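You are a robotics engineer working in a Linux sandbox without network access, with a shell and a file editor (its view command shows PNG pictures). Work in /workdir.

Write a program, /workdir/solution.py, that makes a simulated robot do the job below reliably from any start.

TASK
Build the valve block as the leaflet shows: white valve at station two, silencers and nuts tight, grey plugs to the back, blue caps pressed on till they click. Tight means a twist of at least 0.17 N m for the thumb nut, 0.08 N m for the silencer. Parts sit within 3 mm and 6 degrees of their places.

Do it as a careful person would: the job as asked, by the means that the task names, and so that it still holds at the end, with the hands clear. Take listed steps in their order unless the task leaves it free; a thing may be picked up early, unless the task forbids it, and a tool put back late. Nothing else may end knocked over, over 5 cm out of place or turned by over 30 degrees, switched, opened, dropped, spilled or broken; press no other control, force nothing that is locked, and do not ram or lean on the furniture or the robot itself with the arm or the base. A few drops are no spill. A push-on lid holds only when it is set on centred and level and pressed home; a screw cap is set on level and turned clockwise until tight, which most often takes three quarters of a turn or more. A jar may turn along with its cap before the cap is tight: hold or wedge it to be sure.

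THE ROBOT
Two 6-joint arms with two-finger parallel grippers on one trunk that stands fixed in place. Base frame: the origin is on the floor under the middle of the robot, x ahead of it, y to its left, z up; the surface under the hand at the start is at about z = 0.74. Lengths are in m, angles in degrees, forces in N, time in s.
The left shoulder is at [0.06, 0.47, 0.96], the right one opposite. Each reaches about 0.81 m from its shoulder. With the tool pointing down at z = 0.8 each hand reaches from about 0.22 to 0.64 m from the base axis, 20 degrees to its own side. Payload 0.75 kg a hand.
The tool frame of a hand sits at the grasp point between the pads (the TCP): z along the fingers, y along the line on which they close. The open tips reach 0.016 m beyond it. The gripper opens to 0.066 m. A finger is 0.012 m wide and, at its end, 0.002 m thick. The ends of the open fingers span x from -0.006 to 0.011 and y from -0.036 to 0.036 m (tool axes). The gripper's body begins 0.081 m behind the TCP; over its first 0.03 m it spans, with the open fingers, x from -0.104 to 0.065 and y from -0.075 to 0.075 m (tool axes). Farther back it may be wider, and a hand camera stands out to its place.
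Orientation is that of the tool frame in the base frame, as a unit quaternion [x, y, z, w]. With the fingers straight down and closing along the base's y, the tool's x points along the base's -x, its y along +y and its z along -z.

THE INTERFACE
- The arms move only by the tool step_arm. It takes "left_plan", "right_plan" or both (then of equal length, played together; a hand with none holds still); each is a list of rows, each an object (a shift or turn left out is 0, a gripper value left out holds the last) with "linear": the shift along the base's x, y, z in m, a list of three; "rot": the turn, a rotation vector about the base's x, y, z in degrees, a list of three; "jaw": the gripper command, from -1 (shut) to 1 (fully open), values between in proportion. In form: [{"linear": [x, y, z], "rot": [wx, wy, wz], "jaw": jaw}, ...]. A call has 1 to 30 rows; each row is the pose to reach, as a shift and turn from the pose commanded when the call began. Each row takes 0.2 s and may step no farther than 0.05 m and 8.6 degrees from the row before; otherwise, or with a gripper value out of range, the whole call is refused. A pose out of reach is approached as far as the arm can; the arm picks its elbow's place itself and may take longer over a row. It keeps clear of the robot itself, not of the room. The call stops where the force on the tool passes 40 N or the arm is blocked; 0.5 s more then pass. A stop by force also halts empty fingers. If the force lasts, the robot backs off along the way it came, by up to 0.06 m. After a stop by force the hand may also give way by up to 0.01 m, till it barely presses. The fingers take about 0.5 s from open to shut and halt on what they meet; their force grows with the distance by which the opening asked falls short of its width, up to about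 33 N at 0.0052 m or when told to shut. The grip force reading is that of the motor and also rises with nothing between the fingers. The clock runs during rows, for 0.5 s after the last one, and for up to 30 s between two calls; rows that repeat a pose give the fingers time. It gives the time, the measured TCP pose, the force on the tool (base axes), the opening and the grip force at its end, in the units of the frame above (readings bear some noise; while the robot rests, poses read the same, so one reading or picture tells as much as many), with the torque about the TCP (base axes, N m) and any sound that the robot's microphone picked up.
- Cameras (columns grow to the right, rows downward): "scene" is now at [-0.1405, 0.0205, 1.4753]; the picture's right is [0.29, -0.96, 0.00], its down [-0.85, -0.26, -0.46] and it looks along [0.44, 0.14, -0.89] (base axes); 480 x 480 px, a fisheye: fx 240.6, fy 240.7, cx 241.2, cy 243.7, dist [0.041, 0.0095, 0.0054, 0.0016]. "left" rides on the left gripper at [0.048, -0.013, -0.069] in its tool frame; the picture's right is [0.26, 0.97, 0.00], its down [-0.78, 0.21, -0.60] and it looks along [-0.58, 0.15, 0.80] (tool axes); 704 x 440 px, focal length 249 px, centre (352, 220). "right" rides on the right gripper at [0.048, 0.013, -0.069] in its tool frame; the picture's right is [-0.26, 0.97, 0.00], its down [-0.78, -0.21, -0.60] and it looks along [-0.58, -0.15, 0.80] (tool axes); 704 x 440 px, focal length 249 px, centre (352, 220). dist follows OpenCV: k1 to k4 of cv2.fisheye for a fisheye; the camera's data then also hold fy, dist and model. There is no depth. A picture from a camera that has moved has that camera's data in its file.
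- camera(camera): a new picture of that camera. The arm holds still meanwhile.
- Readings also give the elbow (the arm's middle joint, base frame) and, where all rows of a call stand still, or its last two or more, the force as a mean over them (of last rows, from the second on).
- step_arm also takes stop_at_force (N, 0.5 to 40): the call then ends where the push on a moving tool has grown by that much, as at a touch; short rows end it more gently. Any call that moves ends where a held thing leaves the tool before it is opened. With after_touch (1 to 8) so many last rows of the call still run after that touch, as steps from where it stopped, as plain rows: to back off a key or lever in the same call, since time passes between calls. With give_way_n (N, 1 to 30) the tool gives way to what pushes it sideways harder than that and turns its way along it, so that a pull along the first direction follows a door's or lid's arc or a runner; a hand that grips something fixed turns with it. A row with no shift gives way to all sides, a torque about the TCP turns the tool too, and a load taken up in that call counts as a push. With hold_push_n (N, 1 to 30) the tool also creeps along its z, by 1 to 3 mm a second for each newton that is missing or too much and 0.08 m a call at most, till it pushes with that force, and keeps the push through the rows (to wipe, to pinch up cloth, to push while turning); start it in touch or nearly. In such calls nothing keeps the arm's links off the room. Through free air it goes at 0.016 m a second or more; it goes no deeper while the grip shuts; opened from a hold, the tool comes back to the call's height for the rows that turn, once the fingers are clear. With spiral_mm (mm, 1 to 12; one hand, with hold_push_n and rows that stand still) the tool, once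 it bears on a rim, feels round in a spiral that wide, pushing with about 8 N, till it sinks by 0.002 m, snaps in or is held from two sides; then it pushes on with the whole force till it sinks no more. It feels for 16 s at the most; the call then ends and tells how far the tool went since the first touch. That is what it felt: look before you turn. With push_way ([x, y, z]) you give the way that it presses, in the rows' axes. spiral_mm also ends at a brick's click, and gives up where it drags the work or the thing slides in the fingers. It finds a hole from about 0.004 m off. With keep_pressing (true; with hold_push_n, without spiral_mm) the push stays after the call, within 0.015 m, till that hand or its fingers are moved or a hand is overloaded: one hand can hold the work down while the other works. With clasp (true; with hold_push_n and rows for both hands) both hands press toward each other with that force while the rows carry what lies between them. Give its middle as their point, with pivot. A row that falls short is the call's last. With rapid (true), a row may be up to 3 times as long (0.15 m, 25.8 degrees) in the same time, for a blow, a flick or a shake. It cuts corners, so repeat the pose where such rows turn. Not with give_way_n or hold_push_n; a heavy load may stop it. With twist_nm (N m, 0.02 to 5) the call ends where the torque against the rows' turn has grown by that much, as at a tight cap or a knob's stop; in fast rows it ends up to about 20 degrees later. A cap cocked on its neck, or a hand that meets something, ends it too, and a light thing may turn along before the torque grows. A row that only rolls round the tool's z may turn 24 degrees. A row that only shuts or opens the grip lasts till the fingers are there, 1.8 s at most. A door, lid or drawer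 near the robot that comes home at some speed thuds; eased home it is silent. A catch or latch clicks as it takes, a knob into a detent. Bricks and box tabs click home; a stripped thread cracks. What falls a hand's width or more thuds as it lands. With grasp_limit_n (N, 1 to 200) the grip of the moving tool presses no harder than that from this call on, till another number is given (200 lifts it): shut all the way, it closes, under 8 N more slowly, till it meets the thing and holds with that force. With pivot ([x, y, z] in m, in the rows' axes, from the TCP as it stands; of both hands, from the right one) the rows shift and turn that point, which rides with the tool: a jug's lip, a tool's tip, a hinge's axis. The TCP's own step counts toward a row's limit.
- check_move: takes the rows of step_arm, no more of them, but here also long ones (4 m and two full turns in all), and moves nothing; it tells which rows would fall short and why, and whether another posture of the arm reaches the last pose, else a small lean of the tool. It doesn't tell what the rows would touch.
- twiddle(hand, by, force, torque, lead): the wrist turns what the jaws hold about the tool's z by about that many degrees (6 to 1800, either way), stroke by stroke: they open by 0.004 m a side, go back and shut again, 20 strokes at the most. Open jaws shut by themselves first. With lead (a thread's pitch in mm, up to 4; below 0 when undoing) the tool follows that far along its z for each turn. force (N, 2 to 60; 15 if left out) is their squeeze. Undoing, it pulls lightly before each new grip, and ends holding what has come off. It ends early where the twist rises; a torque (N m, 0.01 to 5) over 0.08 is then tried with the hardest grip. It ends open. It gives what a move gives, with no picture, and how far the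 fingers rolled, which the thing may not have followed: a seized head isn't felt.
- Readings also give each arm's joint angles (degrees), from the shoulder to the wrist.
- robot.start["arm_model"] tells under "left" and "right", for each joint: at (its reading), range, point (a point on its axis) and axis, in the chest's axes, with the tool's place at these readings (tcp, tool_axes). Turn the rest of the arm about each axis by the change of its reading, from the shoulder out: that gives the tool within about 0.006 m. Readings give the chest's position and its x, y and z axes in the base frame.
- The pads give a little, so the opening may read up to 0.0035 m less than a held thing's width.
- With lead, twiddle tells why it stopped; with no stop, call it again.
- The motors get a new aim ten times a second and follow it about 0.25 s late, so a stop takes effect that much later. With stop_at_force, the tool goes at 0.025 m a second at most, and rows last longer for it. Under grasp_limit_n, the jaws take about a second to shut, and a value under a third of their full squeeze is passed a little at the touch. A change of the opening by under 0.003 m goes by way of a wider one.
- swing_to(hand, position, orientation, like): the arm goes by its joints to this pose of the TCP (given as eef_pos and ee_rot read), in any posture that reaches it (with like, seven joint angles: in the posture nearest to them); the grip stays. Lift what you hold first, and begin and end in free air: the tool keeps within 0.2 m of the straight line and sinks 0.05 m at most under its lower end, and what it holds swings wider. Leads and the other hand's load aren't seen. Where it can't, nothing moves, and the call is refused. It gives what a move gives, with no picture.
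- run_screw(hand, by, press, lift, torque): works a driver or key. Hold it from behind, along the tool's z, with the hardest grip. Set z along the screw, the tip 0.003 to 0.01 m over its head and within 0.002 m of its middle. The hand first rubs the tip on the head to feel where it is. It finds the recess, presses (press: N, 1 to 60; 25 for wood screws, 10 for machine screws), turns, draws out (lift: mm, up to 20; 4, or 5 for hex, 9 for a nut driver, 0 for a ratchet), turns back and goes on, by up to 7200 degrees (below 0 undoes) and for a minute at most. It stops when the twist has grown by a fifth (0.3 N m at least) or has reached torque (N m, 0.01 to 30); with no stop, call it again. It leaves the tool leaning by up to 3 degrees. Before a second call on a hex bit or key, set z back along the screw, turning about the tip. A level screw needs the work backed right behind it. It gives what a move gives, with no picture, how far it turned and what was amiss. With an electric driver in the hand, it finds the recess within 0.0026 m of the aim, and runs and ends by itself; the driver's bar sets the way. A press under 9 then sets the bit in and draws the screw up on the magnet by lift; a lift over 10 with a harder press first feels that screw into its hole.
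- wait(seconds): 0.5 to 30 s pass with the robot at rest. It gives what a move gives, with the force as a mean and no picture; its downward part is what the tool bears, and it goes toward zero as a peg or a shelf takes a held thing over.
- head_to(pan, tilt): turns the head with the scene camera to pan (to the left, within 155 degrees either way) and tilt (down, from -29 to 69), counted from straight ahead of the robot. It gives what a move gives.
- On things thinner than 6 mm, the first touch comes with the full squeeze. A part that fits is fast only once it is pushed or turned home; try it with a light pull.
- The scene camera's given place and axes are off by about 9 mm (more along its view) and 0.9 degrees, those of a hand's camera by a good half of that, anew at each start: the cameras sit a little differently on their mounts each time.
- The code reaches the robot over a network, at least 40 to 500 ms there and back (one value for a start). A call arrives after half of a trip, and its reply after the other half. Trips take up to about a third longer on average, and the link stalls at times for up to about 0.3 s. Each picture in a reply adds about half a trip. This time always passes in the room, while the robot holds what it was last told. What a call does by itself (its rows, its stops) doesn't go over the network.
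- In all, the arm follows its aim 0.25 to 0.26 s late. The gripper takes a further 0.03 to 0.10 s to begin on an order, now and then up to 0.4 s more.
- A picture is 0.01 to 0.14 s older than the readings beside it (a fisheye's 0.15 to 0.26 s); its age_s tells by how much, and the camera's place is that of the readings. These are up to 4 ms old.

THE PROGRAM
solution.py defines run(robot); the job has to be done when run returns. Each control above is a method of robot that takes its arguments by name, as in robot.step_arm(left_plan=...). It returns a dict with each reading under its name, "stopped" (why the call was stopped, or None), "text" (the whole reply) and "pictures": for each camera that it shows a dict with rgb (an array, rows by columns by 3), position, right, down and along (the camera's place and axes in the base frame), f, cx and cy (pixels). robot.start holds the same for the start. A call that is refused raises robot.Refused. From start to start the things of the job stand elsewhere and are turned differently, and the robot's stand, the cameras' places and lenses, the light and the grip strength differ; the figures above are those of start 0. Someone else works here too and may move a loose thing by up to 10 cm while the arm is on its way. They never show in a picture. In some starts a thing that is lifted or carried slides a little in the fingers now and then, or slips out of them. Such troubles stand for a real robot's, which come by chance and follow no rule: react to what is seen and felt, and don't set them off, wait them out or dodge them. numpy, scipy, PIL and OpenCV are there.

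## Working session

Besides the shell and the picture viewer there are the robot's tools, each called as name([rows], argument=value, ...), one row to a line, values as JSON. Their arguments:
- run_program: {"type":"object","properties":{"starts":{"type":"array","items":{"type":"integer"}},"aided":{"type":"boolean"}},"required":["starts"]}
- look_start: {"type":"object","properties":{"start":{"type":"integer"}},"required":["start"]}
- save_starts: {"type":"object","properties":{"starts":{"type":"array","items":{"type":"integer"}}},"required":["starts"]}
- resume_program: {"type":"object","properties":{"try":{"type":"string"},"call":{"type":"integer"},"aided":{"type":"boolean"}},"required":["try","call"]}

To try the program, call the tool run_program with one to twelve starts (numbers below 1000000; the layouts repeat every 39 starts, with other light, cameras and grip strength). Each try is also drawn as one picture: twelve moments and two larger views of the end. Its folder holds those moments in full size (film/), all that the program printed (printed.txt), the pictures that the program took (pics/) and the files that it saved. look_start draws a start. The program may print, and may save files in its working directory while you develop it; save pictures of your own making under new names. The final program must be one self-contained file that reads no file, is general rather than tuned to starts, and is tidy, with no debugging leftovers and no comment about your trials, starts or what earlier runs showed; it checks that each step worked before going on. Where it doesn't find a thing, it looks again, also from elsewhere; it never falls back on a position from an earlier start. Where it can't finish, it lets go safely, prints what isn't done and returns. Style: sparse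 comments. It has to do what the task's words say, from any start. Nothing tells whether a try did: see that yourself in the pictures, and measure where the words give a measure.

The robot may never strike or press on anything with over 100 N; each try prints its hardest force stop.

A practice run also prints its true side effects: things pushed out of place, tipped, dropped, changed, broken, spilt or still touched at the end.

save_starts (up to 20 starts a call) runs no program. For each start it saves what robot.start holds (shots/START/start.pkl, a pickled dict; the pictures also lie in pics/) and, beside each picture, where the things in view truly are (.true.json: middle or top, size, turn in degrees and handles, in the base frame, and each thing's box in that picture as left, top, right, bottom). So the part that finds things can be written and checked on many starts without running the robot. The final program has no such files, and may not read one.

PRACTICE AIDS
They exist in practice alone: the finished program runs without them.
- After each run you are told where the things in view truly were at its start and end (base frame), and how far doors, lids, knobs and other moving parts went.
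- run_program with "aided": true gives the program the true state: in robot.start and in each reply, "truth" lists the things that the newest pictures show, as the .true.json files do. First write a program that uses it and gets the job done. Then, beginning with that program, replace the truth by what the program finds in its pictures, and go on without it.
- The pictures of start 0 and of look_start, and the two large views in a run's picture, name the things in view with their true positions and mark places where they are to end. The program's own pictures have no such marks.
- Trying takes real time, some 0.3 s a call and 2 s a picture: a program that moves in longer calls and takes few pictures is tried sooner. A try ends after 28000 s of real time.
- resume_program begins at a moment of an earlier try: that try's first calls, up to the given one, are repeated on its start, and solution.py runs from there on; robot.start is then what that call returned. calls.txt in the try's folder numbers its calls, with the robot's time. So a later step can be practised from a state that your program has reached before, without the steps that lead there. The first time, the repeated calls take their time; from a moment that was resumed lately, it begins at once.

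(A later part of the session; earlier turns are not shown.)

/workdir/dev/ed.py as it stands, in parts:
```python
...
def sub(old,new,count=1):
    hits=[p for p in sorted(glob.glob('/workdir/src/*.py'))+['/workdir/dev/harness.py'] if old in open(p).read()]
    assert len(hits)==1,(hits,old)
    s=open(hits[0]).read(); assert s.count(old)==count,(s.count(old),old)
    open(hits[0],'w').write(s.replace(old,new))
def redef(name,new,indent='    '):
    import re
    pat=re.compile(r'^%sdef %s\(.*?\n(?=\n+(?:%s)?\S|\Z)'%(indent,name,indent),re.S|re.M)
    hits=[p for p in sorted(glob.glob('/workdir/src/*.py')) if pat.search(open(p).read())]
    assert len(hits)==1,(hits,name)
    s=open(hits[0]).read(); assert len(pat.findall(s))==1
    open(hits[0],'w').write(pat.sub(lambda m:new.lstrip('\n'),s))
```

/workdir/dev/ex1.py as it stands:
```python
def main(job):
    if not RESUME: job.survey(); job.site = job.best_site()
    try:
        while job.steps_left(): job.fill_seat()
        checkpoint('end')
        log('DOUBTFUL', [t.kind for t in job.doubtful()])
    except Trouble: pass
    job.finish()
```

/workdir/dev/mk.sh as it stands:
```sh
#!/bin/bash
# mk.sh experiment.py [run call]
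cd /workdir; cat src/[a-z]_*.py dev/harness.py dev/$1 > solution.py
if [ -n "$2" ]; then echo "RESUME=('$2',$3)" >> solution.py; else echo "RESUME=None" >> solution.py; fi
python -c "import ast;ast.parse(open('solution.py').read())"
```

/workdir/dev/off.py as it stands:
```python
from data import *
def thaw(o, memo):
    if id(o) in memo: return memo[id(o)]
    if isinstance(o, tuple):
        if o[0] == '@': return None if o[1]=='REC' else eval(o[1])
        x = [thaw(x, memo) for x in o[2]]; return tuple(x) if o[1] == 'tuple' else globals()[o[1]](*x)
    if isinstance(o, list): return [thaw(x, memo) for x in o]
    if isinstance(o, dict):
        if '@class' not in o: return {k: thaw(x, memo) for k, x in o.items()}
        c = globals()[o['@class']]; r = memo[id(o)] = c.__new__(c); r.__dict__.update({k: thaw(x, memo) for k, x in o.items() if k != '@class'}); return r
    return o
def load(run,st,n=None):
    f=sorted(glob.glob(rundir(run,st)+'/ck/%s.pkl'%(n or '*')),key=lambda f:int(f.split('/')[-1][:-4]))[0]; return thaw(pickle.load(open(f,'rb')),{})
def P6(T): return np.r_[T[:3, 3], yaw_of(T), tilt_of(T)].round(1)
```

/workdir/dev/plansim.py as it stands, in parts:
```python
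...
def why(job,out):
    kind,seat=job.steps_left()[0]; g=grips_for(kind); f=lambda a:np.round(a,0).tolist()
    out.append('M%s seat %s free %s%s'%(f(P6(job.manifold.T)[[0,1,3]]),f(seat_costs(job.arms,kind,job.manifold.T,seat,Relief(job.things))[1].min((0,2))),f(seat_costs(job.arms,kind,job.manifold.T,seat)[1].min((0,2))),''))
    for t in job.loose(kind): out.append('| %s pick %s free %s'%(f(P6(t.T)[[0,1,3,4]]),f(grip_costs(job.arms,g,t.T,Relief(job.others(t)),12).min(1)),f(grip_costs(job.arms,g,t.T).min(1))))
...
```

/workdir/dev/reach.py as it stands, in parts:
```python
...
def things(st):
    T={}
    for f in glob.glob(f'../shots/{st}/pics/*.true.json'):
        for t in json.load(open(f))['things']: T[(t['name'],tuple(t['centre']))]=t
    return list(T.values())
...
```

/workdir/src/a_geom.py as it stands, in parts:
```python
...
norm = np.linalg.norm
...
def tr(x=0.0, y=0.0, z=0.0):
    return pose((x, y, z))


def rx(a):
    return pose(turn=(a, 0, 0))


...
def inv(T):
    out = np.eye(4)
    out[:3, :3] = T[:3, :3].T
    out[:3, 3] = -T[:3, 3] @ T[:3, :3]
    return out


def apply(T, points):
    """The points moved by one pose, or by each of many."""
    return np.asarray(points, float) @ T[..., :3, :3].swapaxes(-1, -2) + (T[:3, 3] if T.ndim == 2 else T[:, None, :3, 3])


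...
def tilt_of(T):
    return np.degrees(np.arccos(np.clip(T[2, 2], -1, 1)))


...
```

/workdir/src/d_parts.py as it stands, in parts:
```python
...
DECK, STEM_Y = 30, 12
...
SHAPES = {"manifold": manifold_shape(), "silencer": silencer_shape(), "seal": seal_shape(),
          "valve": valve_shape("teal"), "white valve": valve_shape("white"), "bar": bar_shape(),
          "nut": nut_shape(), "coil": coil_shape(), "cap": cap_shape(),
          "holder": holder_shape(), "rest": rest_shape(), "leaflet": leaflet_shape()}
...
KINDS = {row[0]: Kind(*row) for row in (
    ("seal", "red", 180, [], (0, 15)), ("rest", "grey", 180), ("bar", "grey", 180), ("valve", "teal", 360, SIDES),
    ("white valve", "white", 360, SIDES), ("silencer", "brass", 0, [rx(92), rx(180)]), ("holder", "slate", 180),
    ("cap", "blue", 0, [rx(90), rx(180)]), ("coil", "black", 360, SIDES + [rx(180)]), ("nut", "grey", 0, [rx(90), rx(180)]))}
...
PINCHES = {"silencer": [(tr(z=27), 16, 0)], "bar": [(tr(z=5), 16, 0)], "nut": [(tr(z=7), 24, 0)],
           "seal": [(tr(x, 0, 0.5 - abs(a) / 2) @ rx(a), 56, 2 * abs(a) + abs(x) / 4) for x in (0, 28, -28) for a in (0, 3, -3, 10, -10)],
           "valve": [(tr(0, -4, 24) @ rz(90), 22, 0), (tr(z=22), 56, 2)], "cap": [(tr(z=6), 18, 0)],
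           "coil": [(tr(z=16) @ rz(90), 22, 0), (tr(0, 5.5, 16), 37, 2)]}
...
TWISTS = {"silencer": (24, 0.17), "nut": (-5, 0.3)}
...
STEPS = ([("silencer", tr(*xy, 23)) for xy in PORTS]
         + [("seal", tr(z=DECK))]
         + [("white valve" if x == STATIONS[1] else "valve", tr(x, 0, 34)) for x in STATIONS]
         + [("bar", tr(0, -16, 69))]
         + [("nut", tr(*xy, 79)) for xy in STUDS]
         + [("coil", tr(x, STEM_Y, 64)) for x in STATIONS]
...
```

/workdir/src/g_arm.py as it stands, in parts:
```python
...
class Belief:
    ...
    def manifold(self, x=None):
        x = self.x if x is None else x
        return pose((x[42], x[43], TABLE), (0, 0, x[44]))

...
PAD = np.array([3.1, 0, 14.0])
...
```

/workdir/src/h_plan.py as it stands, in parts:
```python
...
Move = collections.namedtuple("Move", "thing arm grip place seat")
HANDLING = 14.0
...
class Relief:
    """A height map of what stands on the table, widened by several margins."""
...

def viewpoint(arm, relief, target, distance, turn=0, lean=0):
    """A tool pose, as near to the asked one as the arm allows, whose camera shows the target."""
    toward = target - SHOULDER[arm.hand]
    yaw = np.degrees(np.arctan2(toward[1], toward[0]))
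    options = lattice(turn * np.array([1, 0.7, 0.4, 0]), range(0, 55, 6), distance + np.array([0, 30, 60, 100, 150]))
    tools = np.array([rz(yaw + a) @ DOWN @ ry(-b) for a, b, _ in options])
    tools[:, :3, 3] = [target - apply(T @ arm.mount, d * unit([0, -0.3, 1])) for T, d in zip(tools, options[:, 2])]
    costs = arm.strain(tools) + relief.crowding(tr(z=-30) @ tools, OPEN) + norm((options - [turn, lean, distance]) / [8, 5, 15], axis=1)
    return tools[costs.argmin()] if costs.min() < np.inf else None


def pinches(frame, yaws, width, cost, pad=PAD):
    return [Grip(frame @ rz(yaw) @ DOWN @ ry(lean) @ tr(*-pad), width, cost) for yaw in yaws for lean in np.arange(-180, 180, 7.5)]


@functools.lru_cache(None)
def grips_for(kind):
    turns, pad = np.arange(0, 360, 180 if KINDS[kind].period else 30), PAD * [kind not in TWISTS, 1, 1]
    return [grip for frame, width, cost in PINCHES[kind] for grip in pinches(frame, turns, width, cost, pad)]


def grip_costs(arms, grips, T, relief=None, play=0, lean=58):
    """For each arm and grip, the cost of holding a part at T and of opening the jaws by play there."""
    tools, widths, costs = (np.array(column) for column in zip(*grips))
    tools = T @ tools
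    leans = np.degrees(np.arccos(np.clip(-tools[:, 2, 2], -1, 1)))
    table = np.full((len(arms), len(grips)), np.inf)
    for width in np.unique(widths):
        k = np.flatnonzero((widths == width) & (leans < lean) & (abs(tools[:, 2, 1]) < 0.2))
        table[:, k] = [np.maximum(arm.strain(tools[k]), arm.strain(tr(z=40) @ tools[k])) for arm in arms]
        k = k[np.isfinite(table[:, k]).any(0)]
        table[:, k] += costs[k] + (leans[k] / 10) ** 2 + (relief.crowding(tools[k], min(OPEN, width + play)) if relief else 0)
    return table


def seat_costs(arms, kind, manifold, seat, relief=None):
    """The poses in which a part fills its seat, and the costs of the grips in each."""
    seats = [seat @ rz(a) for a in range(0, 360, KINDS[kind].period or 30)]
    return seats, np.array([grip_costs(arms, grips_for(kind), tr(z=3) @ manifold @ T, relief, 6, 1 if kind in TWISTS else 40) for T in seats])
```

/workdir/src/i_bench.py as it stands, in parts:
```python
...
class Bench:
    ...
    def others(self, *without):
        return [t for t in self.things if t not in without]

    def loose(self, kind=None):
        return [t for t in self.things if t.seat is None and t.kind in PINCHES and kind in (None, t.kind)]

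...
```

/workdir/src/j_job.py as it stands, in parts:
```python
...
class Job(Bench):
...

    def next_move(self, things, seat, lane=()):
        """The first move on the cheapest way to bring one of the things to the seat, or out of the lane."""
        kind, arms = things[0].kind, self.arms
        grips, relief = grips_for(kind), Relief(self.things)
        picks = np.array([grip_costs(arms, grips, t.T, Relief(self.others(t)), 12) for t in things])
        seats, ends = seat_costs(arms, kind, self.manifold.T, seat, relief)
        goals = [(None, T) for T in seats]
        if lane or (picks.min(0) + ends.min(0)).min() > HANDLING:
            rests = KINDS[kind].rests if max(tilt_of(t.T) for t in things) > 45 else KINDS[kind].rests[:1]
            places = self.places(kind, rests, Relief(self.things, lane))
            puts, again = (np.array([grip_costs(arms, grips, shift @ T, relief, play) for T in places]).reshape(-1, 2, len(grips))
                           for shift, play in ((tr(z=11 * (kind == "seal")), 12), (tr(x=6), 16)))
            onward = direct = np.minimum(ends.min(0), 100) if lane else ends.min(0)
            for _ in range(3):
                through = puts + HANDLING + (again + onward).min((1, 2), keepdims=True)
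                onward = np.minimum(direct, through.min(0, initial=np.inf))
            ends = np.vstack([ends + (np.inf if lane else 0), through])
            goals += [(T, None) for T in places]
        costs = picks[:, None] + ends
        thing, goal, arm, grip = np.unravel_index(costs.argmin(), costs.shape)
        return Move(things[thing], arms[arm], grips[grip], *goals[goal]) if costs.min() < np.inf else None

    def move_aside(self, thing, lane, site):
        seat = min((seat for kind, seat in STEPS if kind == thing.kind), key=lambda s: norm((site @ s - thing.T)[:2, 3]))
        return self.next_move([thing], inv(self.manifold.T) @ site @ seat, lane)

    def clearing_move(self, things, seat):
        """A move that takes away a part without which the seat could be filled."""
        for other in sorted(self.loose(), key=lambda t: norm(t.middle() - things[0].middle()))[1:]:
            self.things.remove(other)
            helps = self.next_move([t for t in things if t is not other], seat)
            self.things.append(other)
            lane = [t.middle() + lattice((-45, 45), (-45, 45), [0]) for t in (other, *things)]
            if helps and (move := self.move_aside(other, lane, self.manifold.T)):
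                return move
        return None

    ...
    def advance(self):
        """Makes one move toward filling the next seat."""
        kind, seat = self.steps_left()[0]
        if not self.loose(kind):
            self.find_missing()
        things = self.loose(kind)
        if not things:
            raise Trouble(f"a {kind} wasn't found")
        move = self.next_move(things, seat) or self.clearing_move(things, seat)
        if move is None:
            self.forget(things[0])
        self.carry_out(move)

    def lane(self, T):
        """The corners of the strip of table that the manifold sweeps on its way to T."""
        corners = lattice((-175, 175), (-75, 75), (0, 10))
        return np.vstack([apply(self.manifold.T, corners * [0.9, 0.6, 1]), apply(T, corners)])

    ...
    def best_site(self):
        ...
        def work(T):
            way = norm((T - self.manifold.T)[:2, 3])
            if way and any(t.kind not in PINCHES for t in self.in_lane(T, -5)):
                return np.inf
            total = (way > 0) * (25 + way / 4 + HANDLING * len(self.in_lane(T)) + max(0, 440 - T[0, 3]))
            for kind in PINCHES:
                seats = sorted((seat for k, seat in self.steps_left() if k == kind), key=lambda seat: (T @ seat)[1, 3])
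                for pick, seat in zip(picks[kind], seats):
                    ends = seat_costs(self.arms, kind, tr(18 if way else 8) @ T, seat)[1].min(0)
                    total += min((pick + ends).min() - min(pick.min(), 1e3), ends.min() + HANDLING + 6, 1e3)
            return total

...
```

View /tmp/a.png

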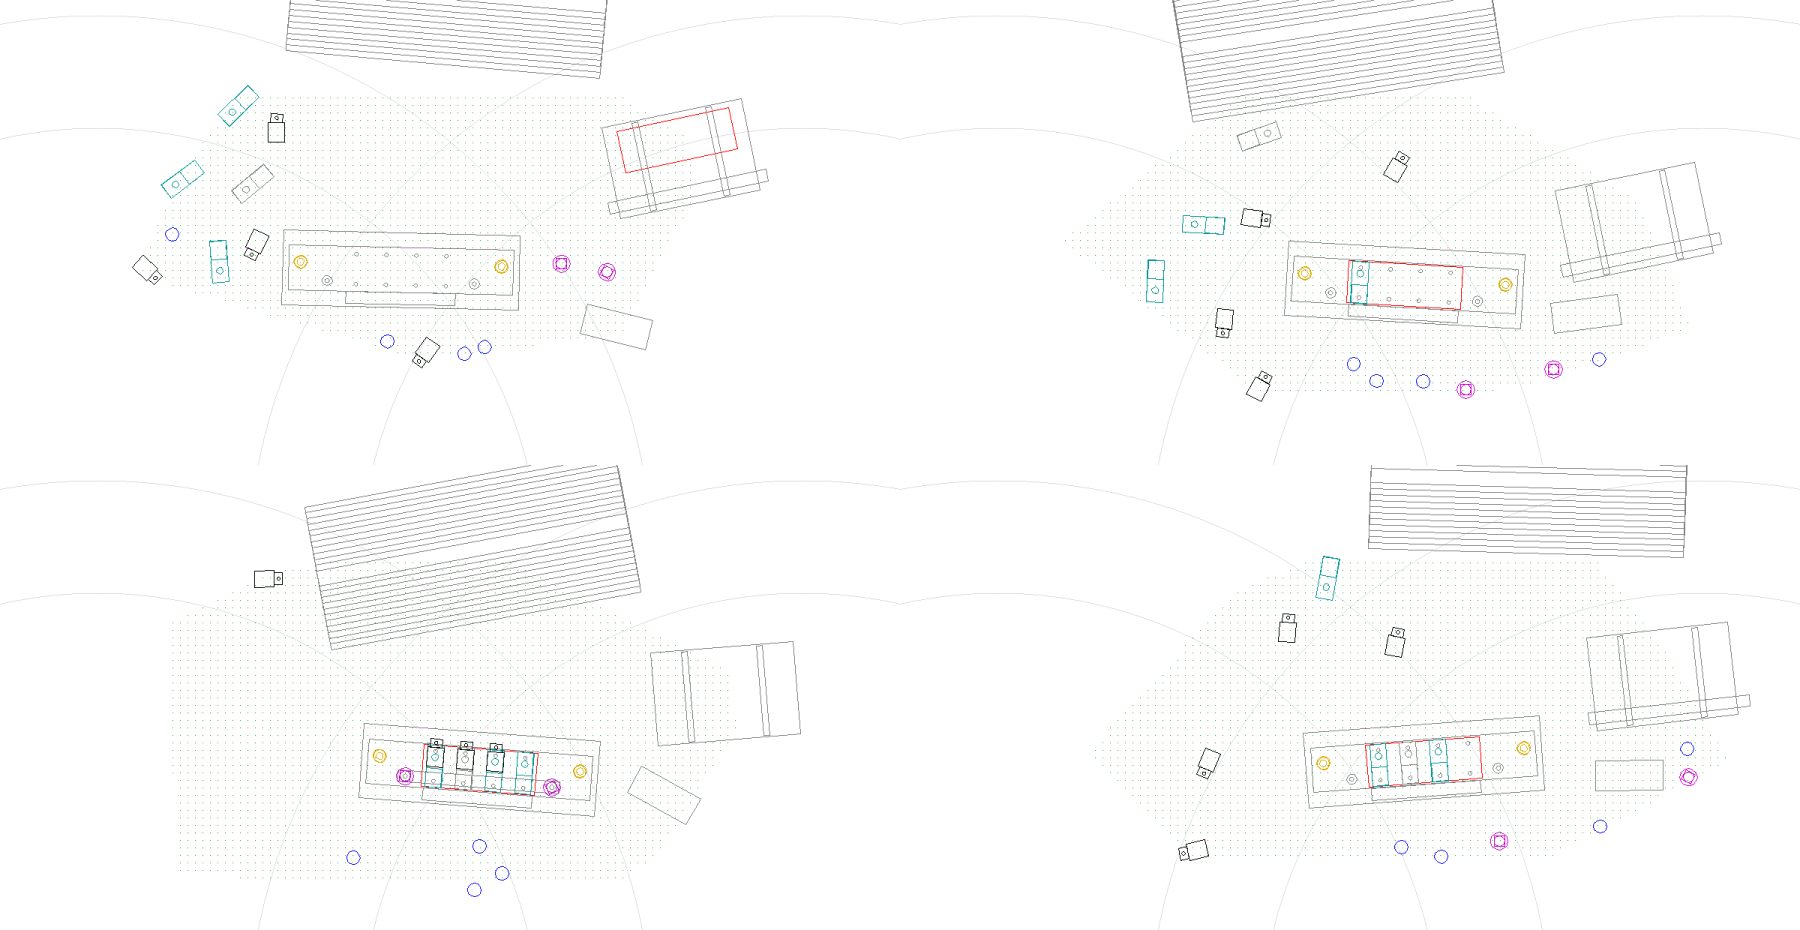

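```bash
cd /workdir/dev; cat ed.py; python - <<'E'
from ed import *
redef("grips_for",'''def grips_for(kind):
    turns, pad = np.arange(0, 360, 180 if KINDS[kind].period else 30), PAD * [kind not in TWISTS, 1, 1]
    return [grip for frame, width, cost in PINCHES[kind] for grip in pinches(frame, turns, width, cost, pad)]


def rough_grips(kind):
    """Grips that will do for fetching a part nearer, though not for fitting it."""
    if "valve" in kind:
        stem = pinches(tr(0, STEM_Y, 50), range(0, 360, 20), 9, 0)
    else:
        stem = []
    skews = [(0, -8), (0, 8)] + [(yaw, 0) for yaw in (-24, -12, 12, 24) if KINDS[kind].period]
    return stem + [grip for frame, width, _ in PINCHES[kind][:2] for yaw, roll in skews
                   for grip in pinches(frame @ rx(roll), (yaw, yaw + 180), width + abs(yaw) / 8, abs(yaw + 2 * roll))]
''',0)
sub('''    if "valve" in kind:
        stem = pinches(tr(0, STEM_Y, 50), range(0, 360, 20), 9, 0)
    else:
        stem = []
''','''    stem = pinches(tr(0, STEM_Y, 50), range(0, 360, 20), 9, 0) if "valve" in kind else []
''')
redef("next_move",'''    def next_move(self, things, seat, lane=(), spare_grips=()):
        """The first move on the cheapest way to bring one of the things to the seat, or out of the lane."""
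        kind, arms = things[0].kind, self.arms
        grips, relief, later = [*grips_for(kind), *spare_grips], Relief(self.things), Relief(self.things, lane)
        picks = np.array([grip_costs(arms, grips, t.T, Relief(self.others(t)), 12) for t in things])
        seats, ends = seat_costs(arms, kind, self.manifold.T, seat, relief)
        ends = np.pad(ends, ((0, 0), (0, 0), (0, len(spare_grips))), constant_values=np.inf)
        goals = [(None, T) for T in seats]
        if lane or (picks.min(0) + ends.min(0)).min() > HANDLING and picks.min() < np.inf:
            rests = KINDS[kind].rests if max(tilt_of(t.T) for t in things) > 45 else KINDS[kind].rests[:1]
            places = self.places(kind, rests, later)
            puts = np.array([grip_costs(arms, grips, tr(z=11 * (kind == "seal")) @ T, relief, 12) for T in places]).reshape(-1, 2, len(grips))
            again = np.array([grip_costs(arms, grips, tr(x=6) @ T, later, 16) for T in places]).reshape(puts.shape)
            onward = direct = np.minimum(ends.min(0), 100) if lane else ends.min(0)
            for _ in range(3):
                through = puts + HANDLING + (again + onward).min((1, 2), keepdims=True)
                onward = np.minimum(direct, through.min(0, initial=np.inf))
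            ends = np.vstack([ends + (np.inf if lane else 0), through])
            goals += [(T, None) for T in places]
        costs = picks[:, None] + ends
        thing, goal, arm, grip = np.unravel_index(costs.argmin(), costs.shape)
        return Move(things[thing], arms[arm], grips[grip], *goals[goal]) if costs.min() < np.inf else None
''',4)
redef("move_aside",'''    def move_aside(self, thing, lane, site):
        seat = min((seat for kind, seat in STEPS if kind == thing.kind), key=lambda s: norm((site @ s - thing.T)[:2, 3]))
        return self.next_move([thing], inv(self.manifold.T) @ site @ seat, lane + block_before(thing.kind, site))

    def early_move(self):
        """A move that takes away a part which the growing block would shut in."""
        fixed, site = self.others(*self.loose()), self.manifold.T
        for thing in self.loose():
            now, later = (grip_costs(self.arms, grips_for(thing.kind), thing.T, Relief(fixed, block), 12).min()
                          for block in ([], block_before(thing.kind, site) + block_before(thing.kind, tr(8) @ site)))
            if later > now + 100 and (move := self.move_aside(thing, [self.lane(site)], site)):
                return move
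        return None
''',4)
sub("move = self.next_move(things, seat) or self.clearing_move(things, seat)",
"""move = (self.early_move() or self.next_move(things, seat) or self.clearing_move(things, seat)
                or self.next_move(things, seat, spare_grips=rough_grips(kind)))""")
sub('''def viewpoint(''','''def block_before(kind, manifold):
    """The solids of the parts that are mounted before the last one of that kind."""
    last = max(n for n, step in enumerate(STEPS) if step[0] == kind)
    return [apply(manifold @ seat, corners) for earlier, seat in STEPS[:last] for corners in SHAPES[earlier].corners]


def viewpoint(''')
sub("ends.min() + HANDLING + 6, 1e3)","ends.min() + (100 if kind == \"seal\" else 20), 1e3)")
E
(timeout 570 python plansim.py "[16,14,8,20,0,2]" 1 > /tmp/p0.txt 2>&1 &  timeout 570 python plansim.py "[19,9,1,5,11,13,15,31]" 1 > /tmp/p1.txt 2>&1; wait); cat /tmp/p0.txt /tmp/p1.txt
```

```text
import glob
def sub(old,new,count=1):
    hits=[p for p in sorted(glob.glob('/workdir/src/*.py'))+['/workdir/dev/harness.py'] if old in open(p).read()]
    assert len(hits)==1,(hits,old)
    s=open(hits[0]).read(); assert s.count(old)==count,(s.count(old),old)
    open(hits[0],'w').write(s.replace(old,new))
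def redef(name,new,indent='    '):
    import re
    pat=re.compile(r'^%sdef %s\(.*?\n(?=\n+(?:%s)?\S|\Z)'%(indent,name,indent),re.S|re.M)
    hits=[p for p in sorted(glob.glob('/workdir/src/*.py')) if pat.search(open(p).read())]
    assert len(hits)==1,(hits,name)
    s=open(hits[0]).read(); assert len(pat.findall(s))==1
    open(hits[0],'w').write(pat.sub(lambda m:new.lstrip('\n'),s))
16 [489, -126, -89] 46s whi cap cap cap nut DRAG73 sil sea=r0 val NOWAY:valve M[424.0, -99.0, -86.0] seat [inf, 1.0] free [inf, 0.0] | [669.0, 30.0, 80.0, 0.0] pick [inf, inf] free [inf, inf]
14 [590, 23, -93] 32s cap cap cap coi nut DRAG135 sil NOWAY:seal M[460.0, 65.0, -91.0] seat [1.0, 15.0] free [1.0, 12.0] | [633.0, -303.0, 102.0, 0.0] pick [inf, 11.0] free [inf, 11.0]
8 [418, -39, -91] 24s sil sea=r0 whi val val nut coi NOWAY:coil M[414.0, -39.0, -94.0] seat [24.0, 0.0] free [20.0, 0.0] | [668.0, 248.0, -179.0, 0.0] pick [inf, inf] free [9.0, inf]
20 [500, -90, -87] 47s sil:r47>45 cap cap cap DRAG73 sil sea=r0 NOWAY:white valve M[440.0, -73.0, -93.0] seat [12.0, 1.0] free [12.0, 1.0] | [638.0, 121.0, -161.0, 0.0] pick [inf, inf] free [16.0, inf]
0 [514, 10, -101] 52s whi cap nut DRAG93 sil sil sil:r47>45 sea=r15 nut coi cap=l22
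2 [425, -33, -93] 17s sil sea=r8 val val coi=l23 coi=l38 cap=r23
19 [437, 67, -90] 29s sil sil:r39>52 sea=r23 bar:r0>0 bar:l30>30 NOWAY:coil M[444.0, 69.0, -89.0] seat [6.0, 8.0] free [6.0, 8.0] | [528.0, 66.0, -90.0, 0.0] pick [inf, inf] free [5.0, inf]
9 [470, 65, -92] 19s cap cap nut DRAG31 sil sea=r22o bar:r15>15
1 [539, -29, -112] 17s cap coi nut DRAG114 sil sea=r8 val:l37>38 nut coi
5 [480, -34, -88] 21s sil sea=r15 whi=l22 val val nut coi=l22 coi=l30 coi coi
11 [490, 24, -91] 17s cap cap nut nut DRAG70 sil sea=r15 coi=l30
13 [512, 4, -81] 25s cap cap coi DRAG70 sil sea=r8 val:l30>30 val=l22 nut coi cap
15 [482, 52, -89] 33s cap cap nut DRAG50 sil sea=r15 coi:l30>30
31 [424, -18, -96] 12s sil sea=r8 val coi=l22Traceback (most recent call last):
  File "<stdin>", line 2, in <module>
  File "/workdir/dev/ed.py", line 11, in redef
    assert len(hits)==1,(hits,name)
           ^^^^^^^^^^^^
AssertionError: ([], 'grips_for')
```

```bash
cd /workdir/dev; sed -i "s/^    import re$/    import re; indent=' '*indent if isinstance(indent,int) else indent/" ed.py; python - <<'E' && (timeout 560 python plansim.py "[16,14,8,20,0,2]" 1 > /tmp/p0.txt 2>&1 &  timeout 560 python plansim.py "[19,9,1,5,11,13,15,31]" 1 > /tmp/p1.txt 2>&1; wait; cat /tmp/p0.txt /tmp/p1.txt)
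from ed import *
sub('''def grip_costs(''','''def rough_grips(kind):
    """Grips that will do for fetching a part nearer, though not for fitting it."""
    stem = pinches(tr(0, STEM_Y, 50), range(0, 360, 20), 9, 0) if "valve" in kind else []
    skews = [(0, -8), (0, 8)] + [(yaw, 0) for yaw in (-24, -12, 12, 24) if KINDS[kind].period]
    return stem + [grip for frame, width, _ in PINCHES[kind][:2] for yaw, roll in skews
                   for grip in pinches(frame @ rx(roll), (yaw, yaw + 180), width + abs(yaw) / 8, abs(yaw + 2 * roll))]


def grip_costs(''')
redef("next_move",'''    def next_move(self, things, seat, lane=(), spare_grips=()):
        """The first move on the cheapest way to bring one of the things to the seat, or out of the lane."""
        kind, arms = things[0].kind, self.arms
        grips, relief, later = [*grips_for(kind), *spare_grips], Relief(self.things), Relief(self.things, lane)
        picks = np.array([grip_costs(arms, grips, t.T, Relief(self.others(t)), 12) for t in things])
        seats, ends = seat_costs(arms, kind, self.manifold.T, seat, relief)
        ends = np.pad(ends, ((0, 0), (0, 0), (0, len(spare_grips))), constant_values=np.inf)
        goals = [(None, T) for T in seats]
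        if lane or (picks.min(0) + ends.min(0)).min() > HANDLING and picks.min() < np.inf:
            rests = KINDS[kind].rests if max(tilt_of(t.T) for t in things) > 45 else KINDS[kind].rests[:1]
            places = self.places(kind, rests, later)
            puts = np.array([grip_costs(arms, grips, tr(z=11 * (kind == "seal")) @ T, relief, 12) for T in places]).reshape(-1, 2, len(grips))
            again = np.array([grip_costs(arms, grips, tr(x=6) @ T, later, 16) for T in places]).reshape(puts.shape)
            onward = direct = np.minimum(ends.min(0), 100) if lane else ends.min(0)
            for _ in range(3):
                through = puts + HANDLING + (again + onward).min((1, 2), keepdims=True)
                onward = np.minimum(direct, through.min(0, initial=np.inf))
            ends = np.vstack([ends + (np.inf if lane else 0), through])
            goals += [(T, None) for T in places]
        costs = picks[:, None] + ends
        thing, goal, arm, grip = np.unravel_index(costs.argmin(), costs.shape)
        return Move(things[thing], arms[arm], grips[grip], *goals[goal]) if costs.min() < np.inf else None
''',4)
redef("move_aside",'''    def move_aside(self, thing, lane, site):
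        seat = min((seat for kind, seat in STEPS if kind == thing.kind), key=lambda s: norm((site @ s - thing.T)[:2, 3]))
        return self.next_move([thing], inv(self.manifold.T) @ site @ seat, lane + block_before(thing.kind, site))

    def early_move(self):
        """A move that takes away a part which the growing block would shut in."""
        fixed, site = self.others(*self.loose()), self.manifold.T
        for thing in self.loose():
            now, later = (grip_costs(self.arms, grips_for(thing.kind), thing.T, Relief(fixed, block), 12).min()
                          for block in ([], block_before(thing.kind, site) + block_before(thing.kind, tr(8) @ site)))
            if later > now + 100 and (move := self.move_aside(thing, [self.lane(site)], site)):
                return move
        return None
''',4)
sub("move = self.next_move(things, seat) or self.clearing_move(things, seat)",
"""move = (self.early_move() or self.next_move(things, seat) or self.clearing_move(things, seat)
                or self.next_move(things, seat, spare_grips=rough_grips(kind)))""")
sub('''def viewpoint(''','''def block_before(kind, manifold):
    """The solids of the parts that are mounted before the last one of that kind."""
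    last = max(n for n, step in enumerate(STEPS) if step[0] == kind)
    return [apply(manifold @ seat, corners) for earlier, seat in STEPS[:last] for corners in SHAPES[earlier].corners]


def viewpoint(''')
sub("ends.min() + HANDLING + 6, 1e3)","ends.min() + (100 if kind == \"seal\" else 20), 1e3)")
E
```

```text
16 [489, -126, -89] 69s whi cap cap cap nut DRAG73 sil sea=r0 val val:l52>52 coi coi coi=r30 coi:l30>30
14 [590, 23, -93] 41s cap cap cap cap coi coi nut nut DRAG170 sil sea=r8 val nut coi cap=l23
8 [418, -39, -91] 36s sil sea=r0 whi val val nut coi coi cap=r23
20 [500, -90, -87] 67s sil:r47>45 cap cap cap DRAG73 sil sea=r0 whi:l30>30 val val nut coi=l23 coi coi=r30
0 [514, 10, -101] 71s whi cap nut DRAG93 sil sil sil:r47>45 sea=r15 nut coi cap=l22
2 [425, -33, -93] 21s sil sea=r8 val val coi=l23 coi=l38 cap=r23
19 [437, 67, -90] 53s coi sil sil sil:r47>45 sea=r22 bar:r0>0 bar:l30>30
9 [470, 65, -92] 37s cap cap nut DRAG30 sil sea=r22 bar:r7>8
1 [539, -29, -112] 34s cap coi nut DRAG114 sil sea=r8 val:l37>38 nut coi
5 [480, -34, -88] 33s sil sea=r15 whi=l22 val val nut coi=l22 coi=l30 coi coi
11 [490, 24, -91] 31s cap cap nut nut DRAG70 sil sea=r15 coi=l30
13 [512, 4, -81] 45s cap cap coi DRAG70 sil sea=r8 val:l30>30 val=l22 nut coi cap
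15 [482, 52, -89] 46s cap cap nut DRAG50 sil sea=r15 coi:l30>30
31 [424, -18, -96] 21s sil sea=r8 val coi=l22
```

```bash
cd /workdir/dev; ./mk.sh ex1.py
```

```text
(no output)
```

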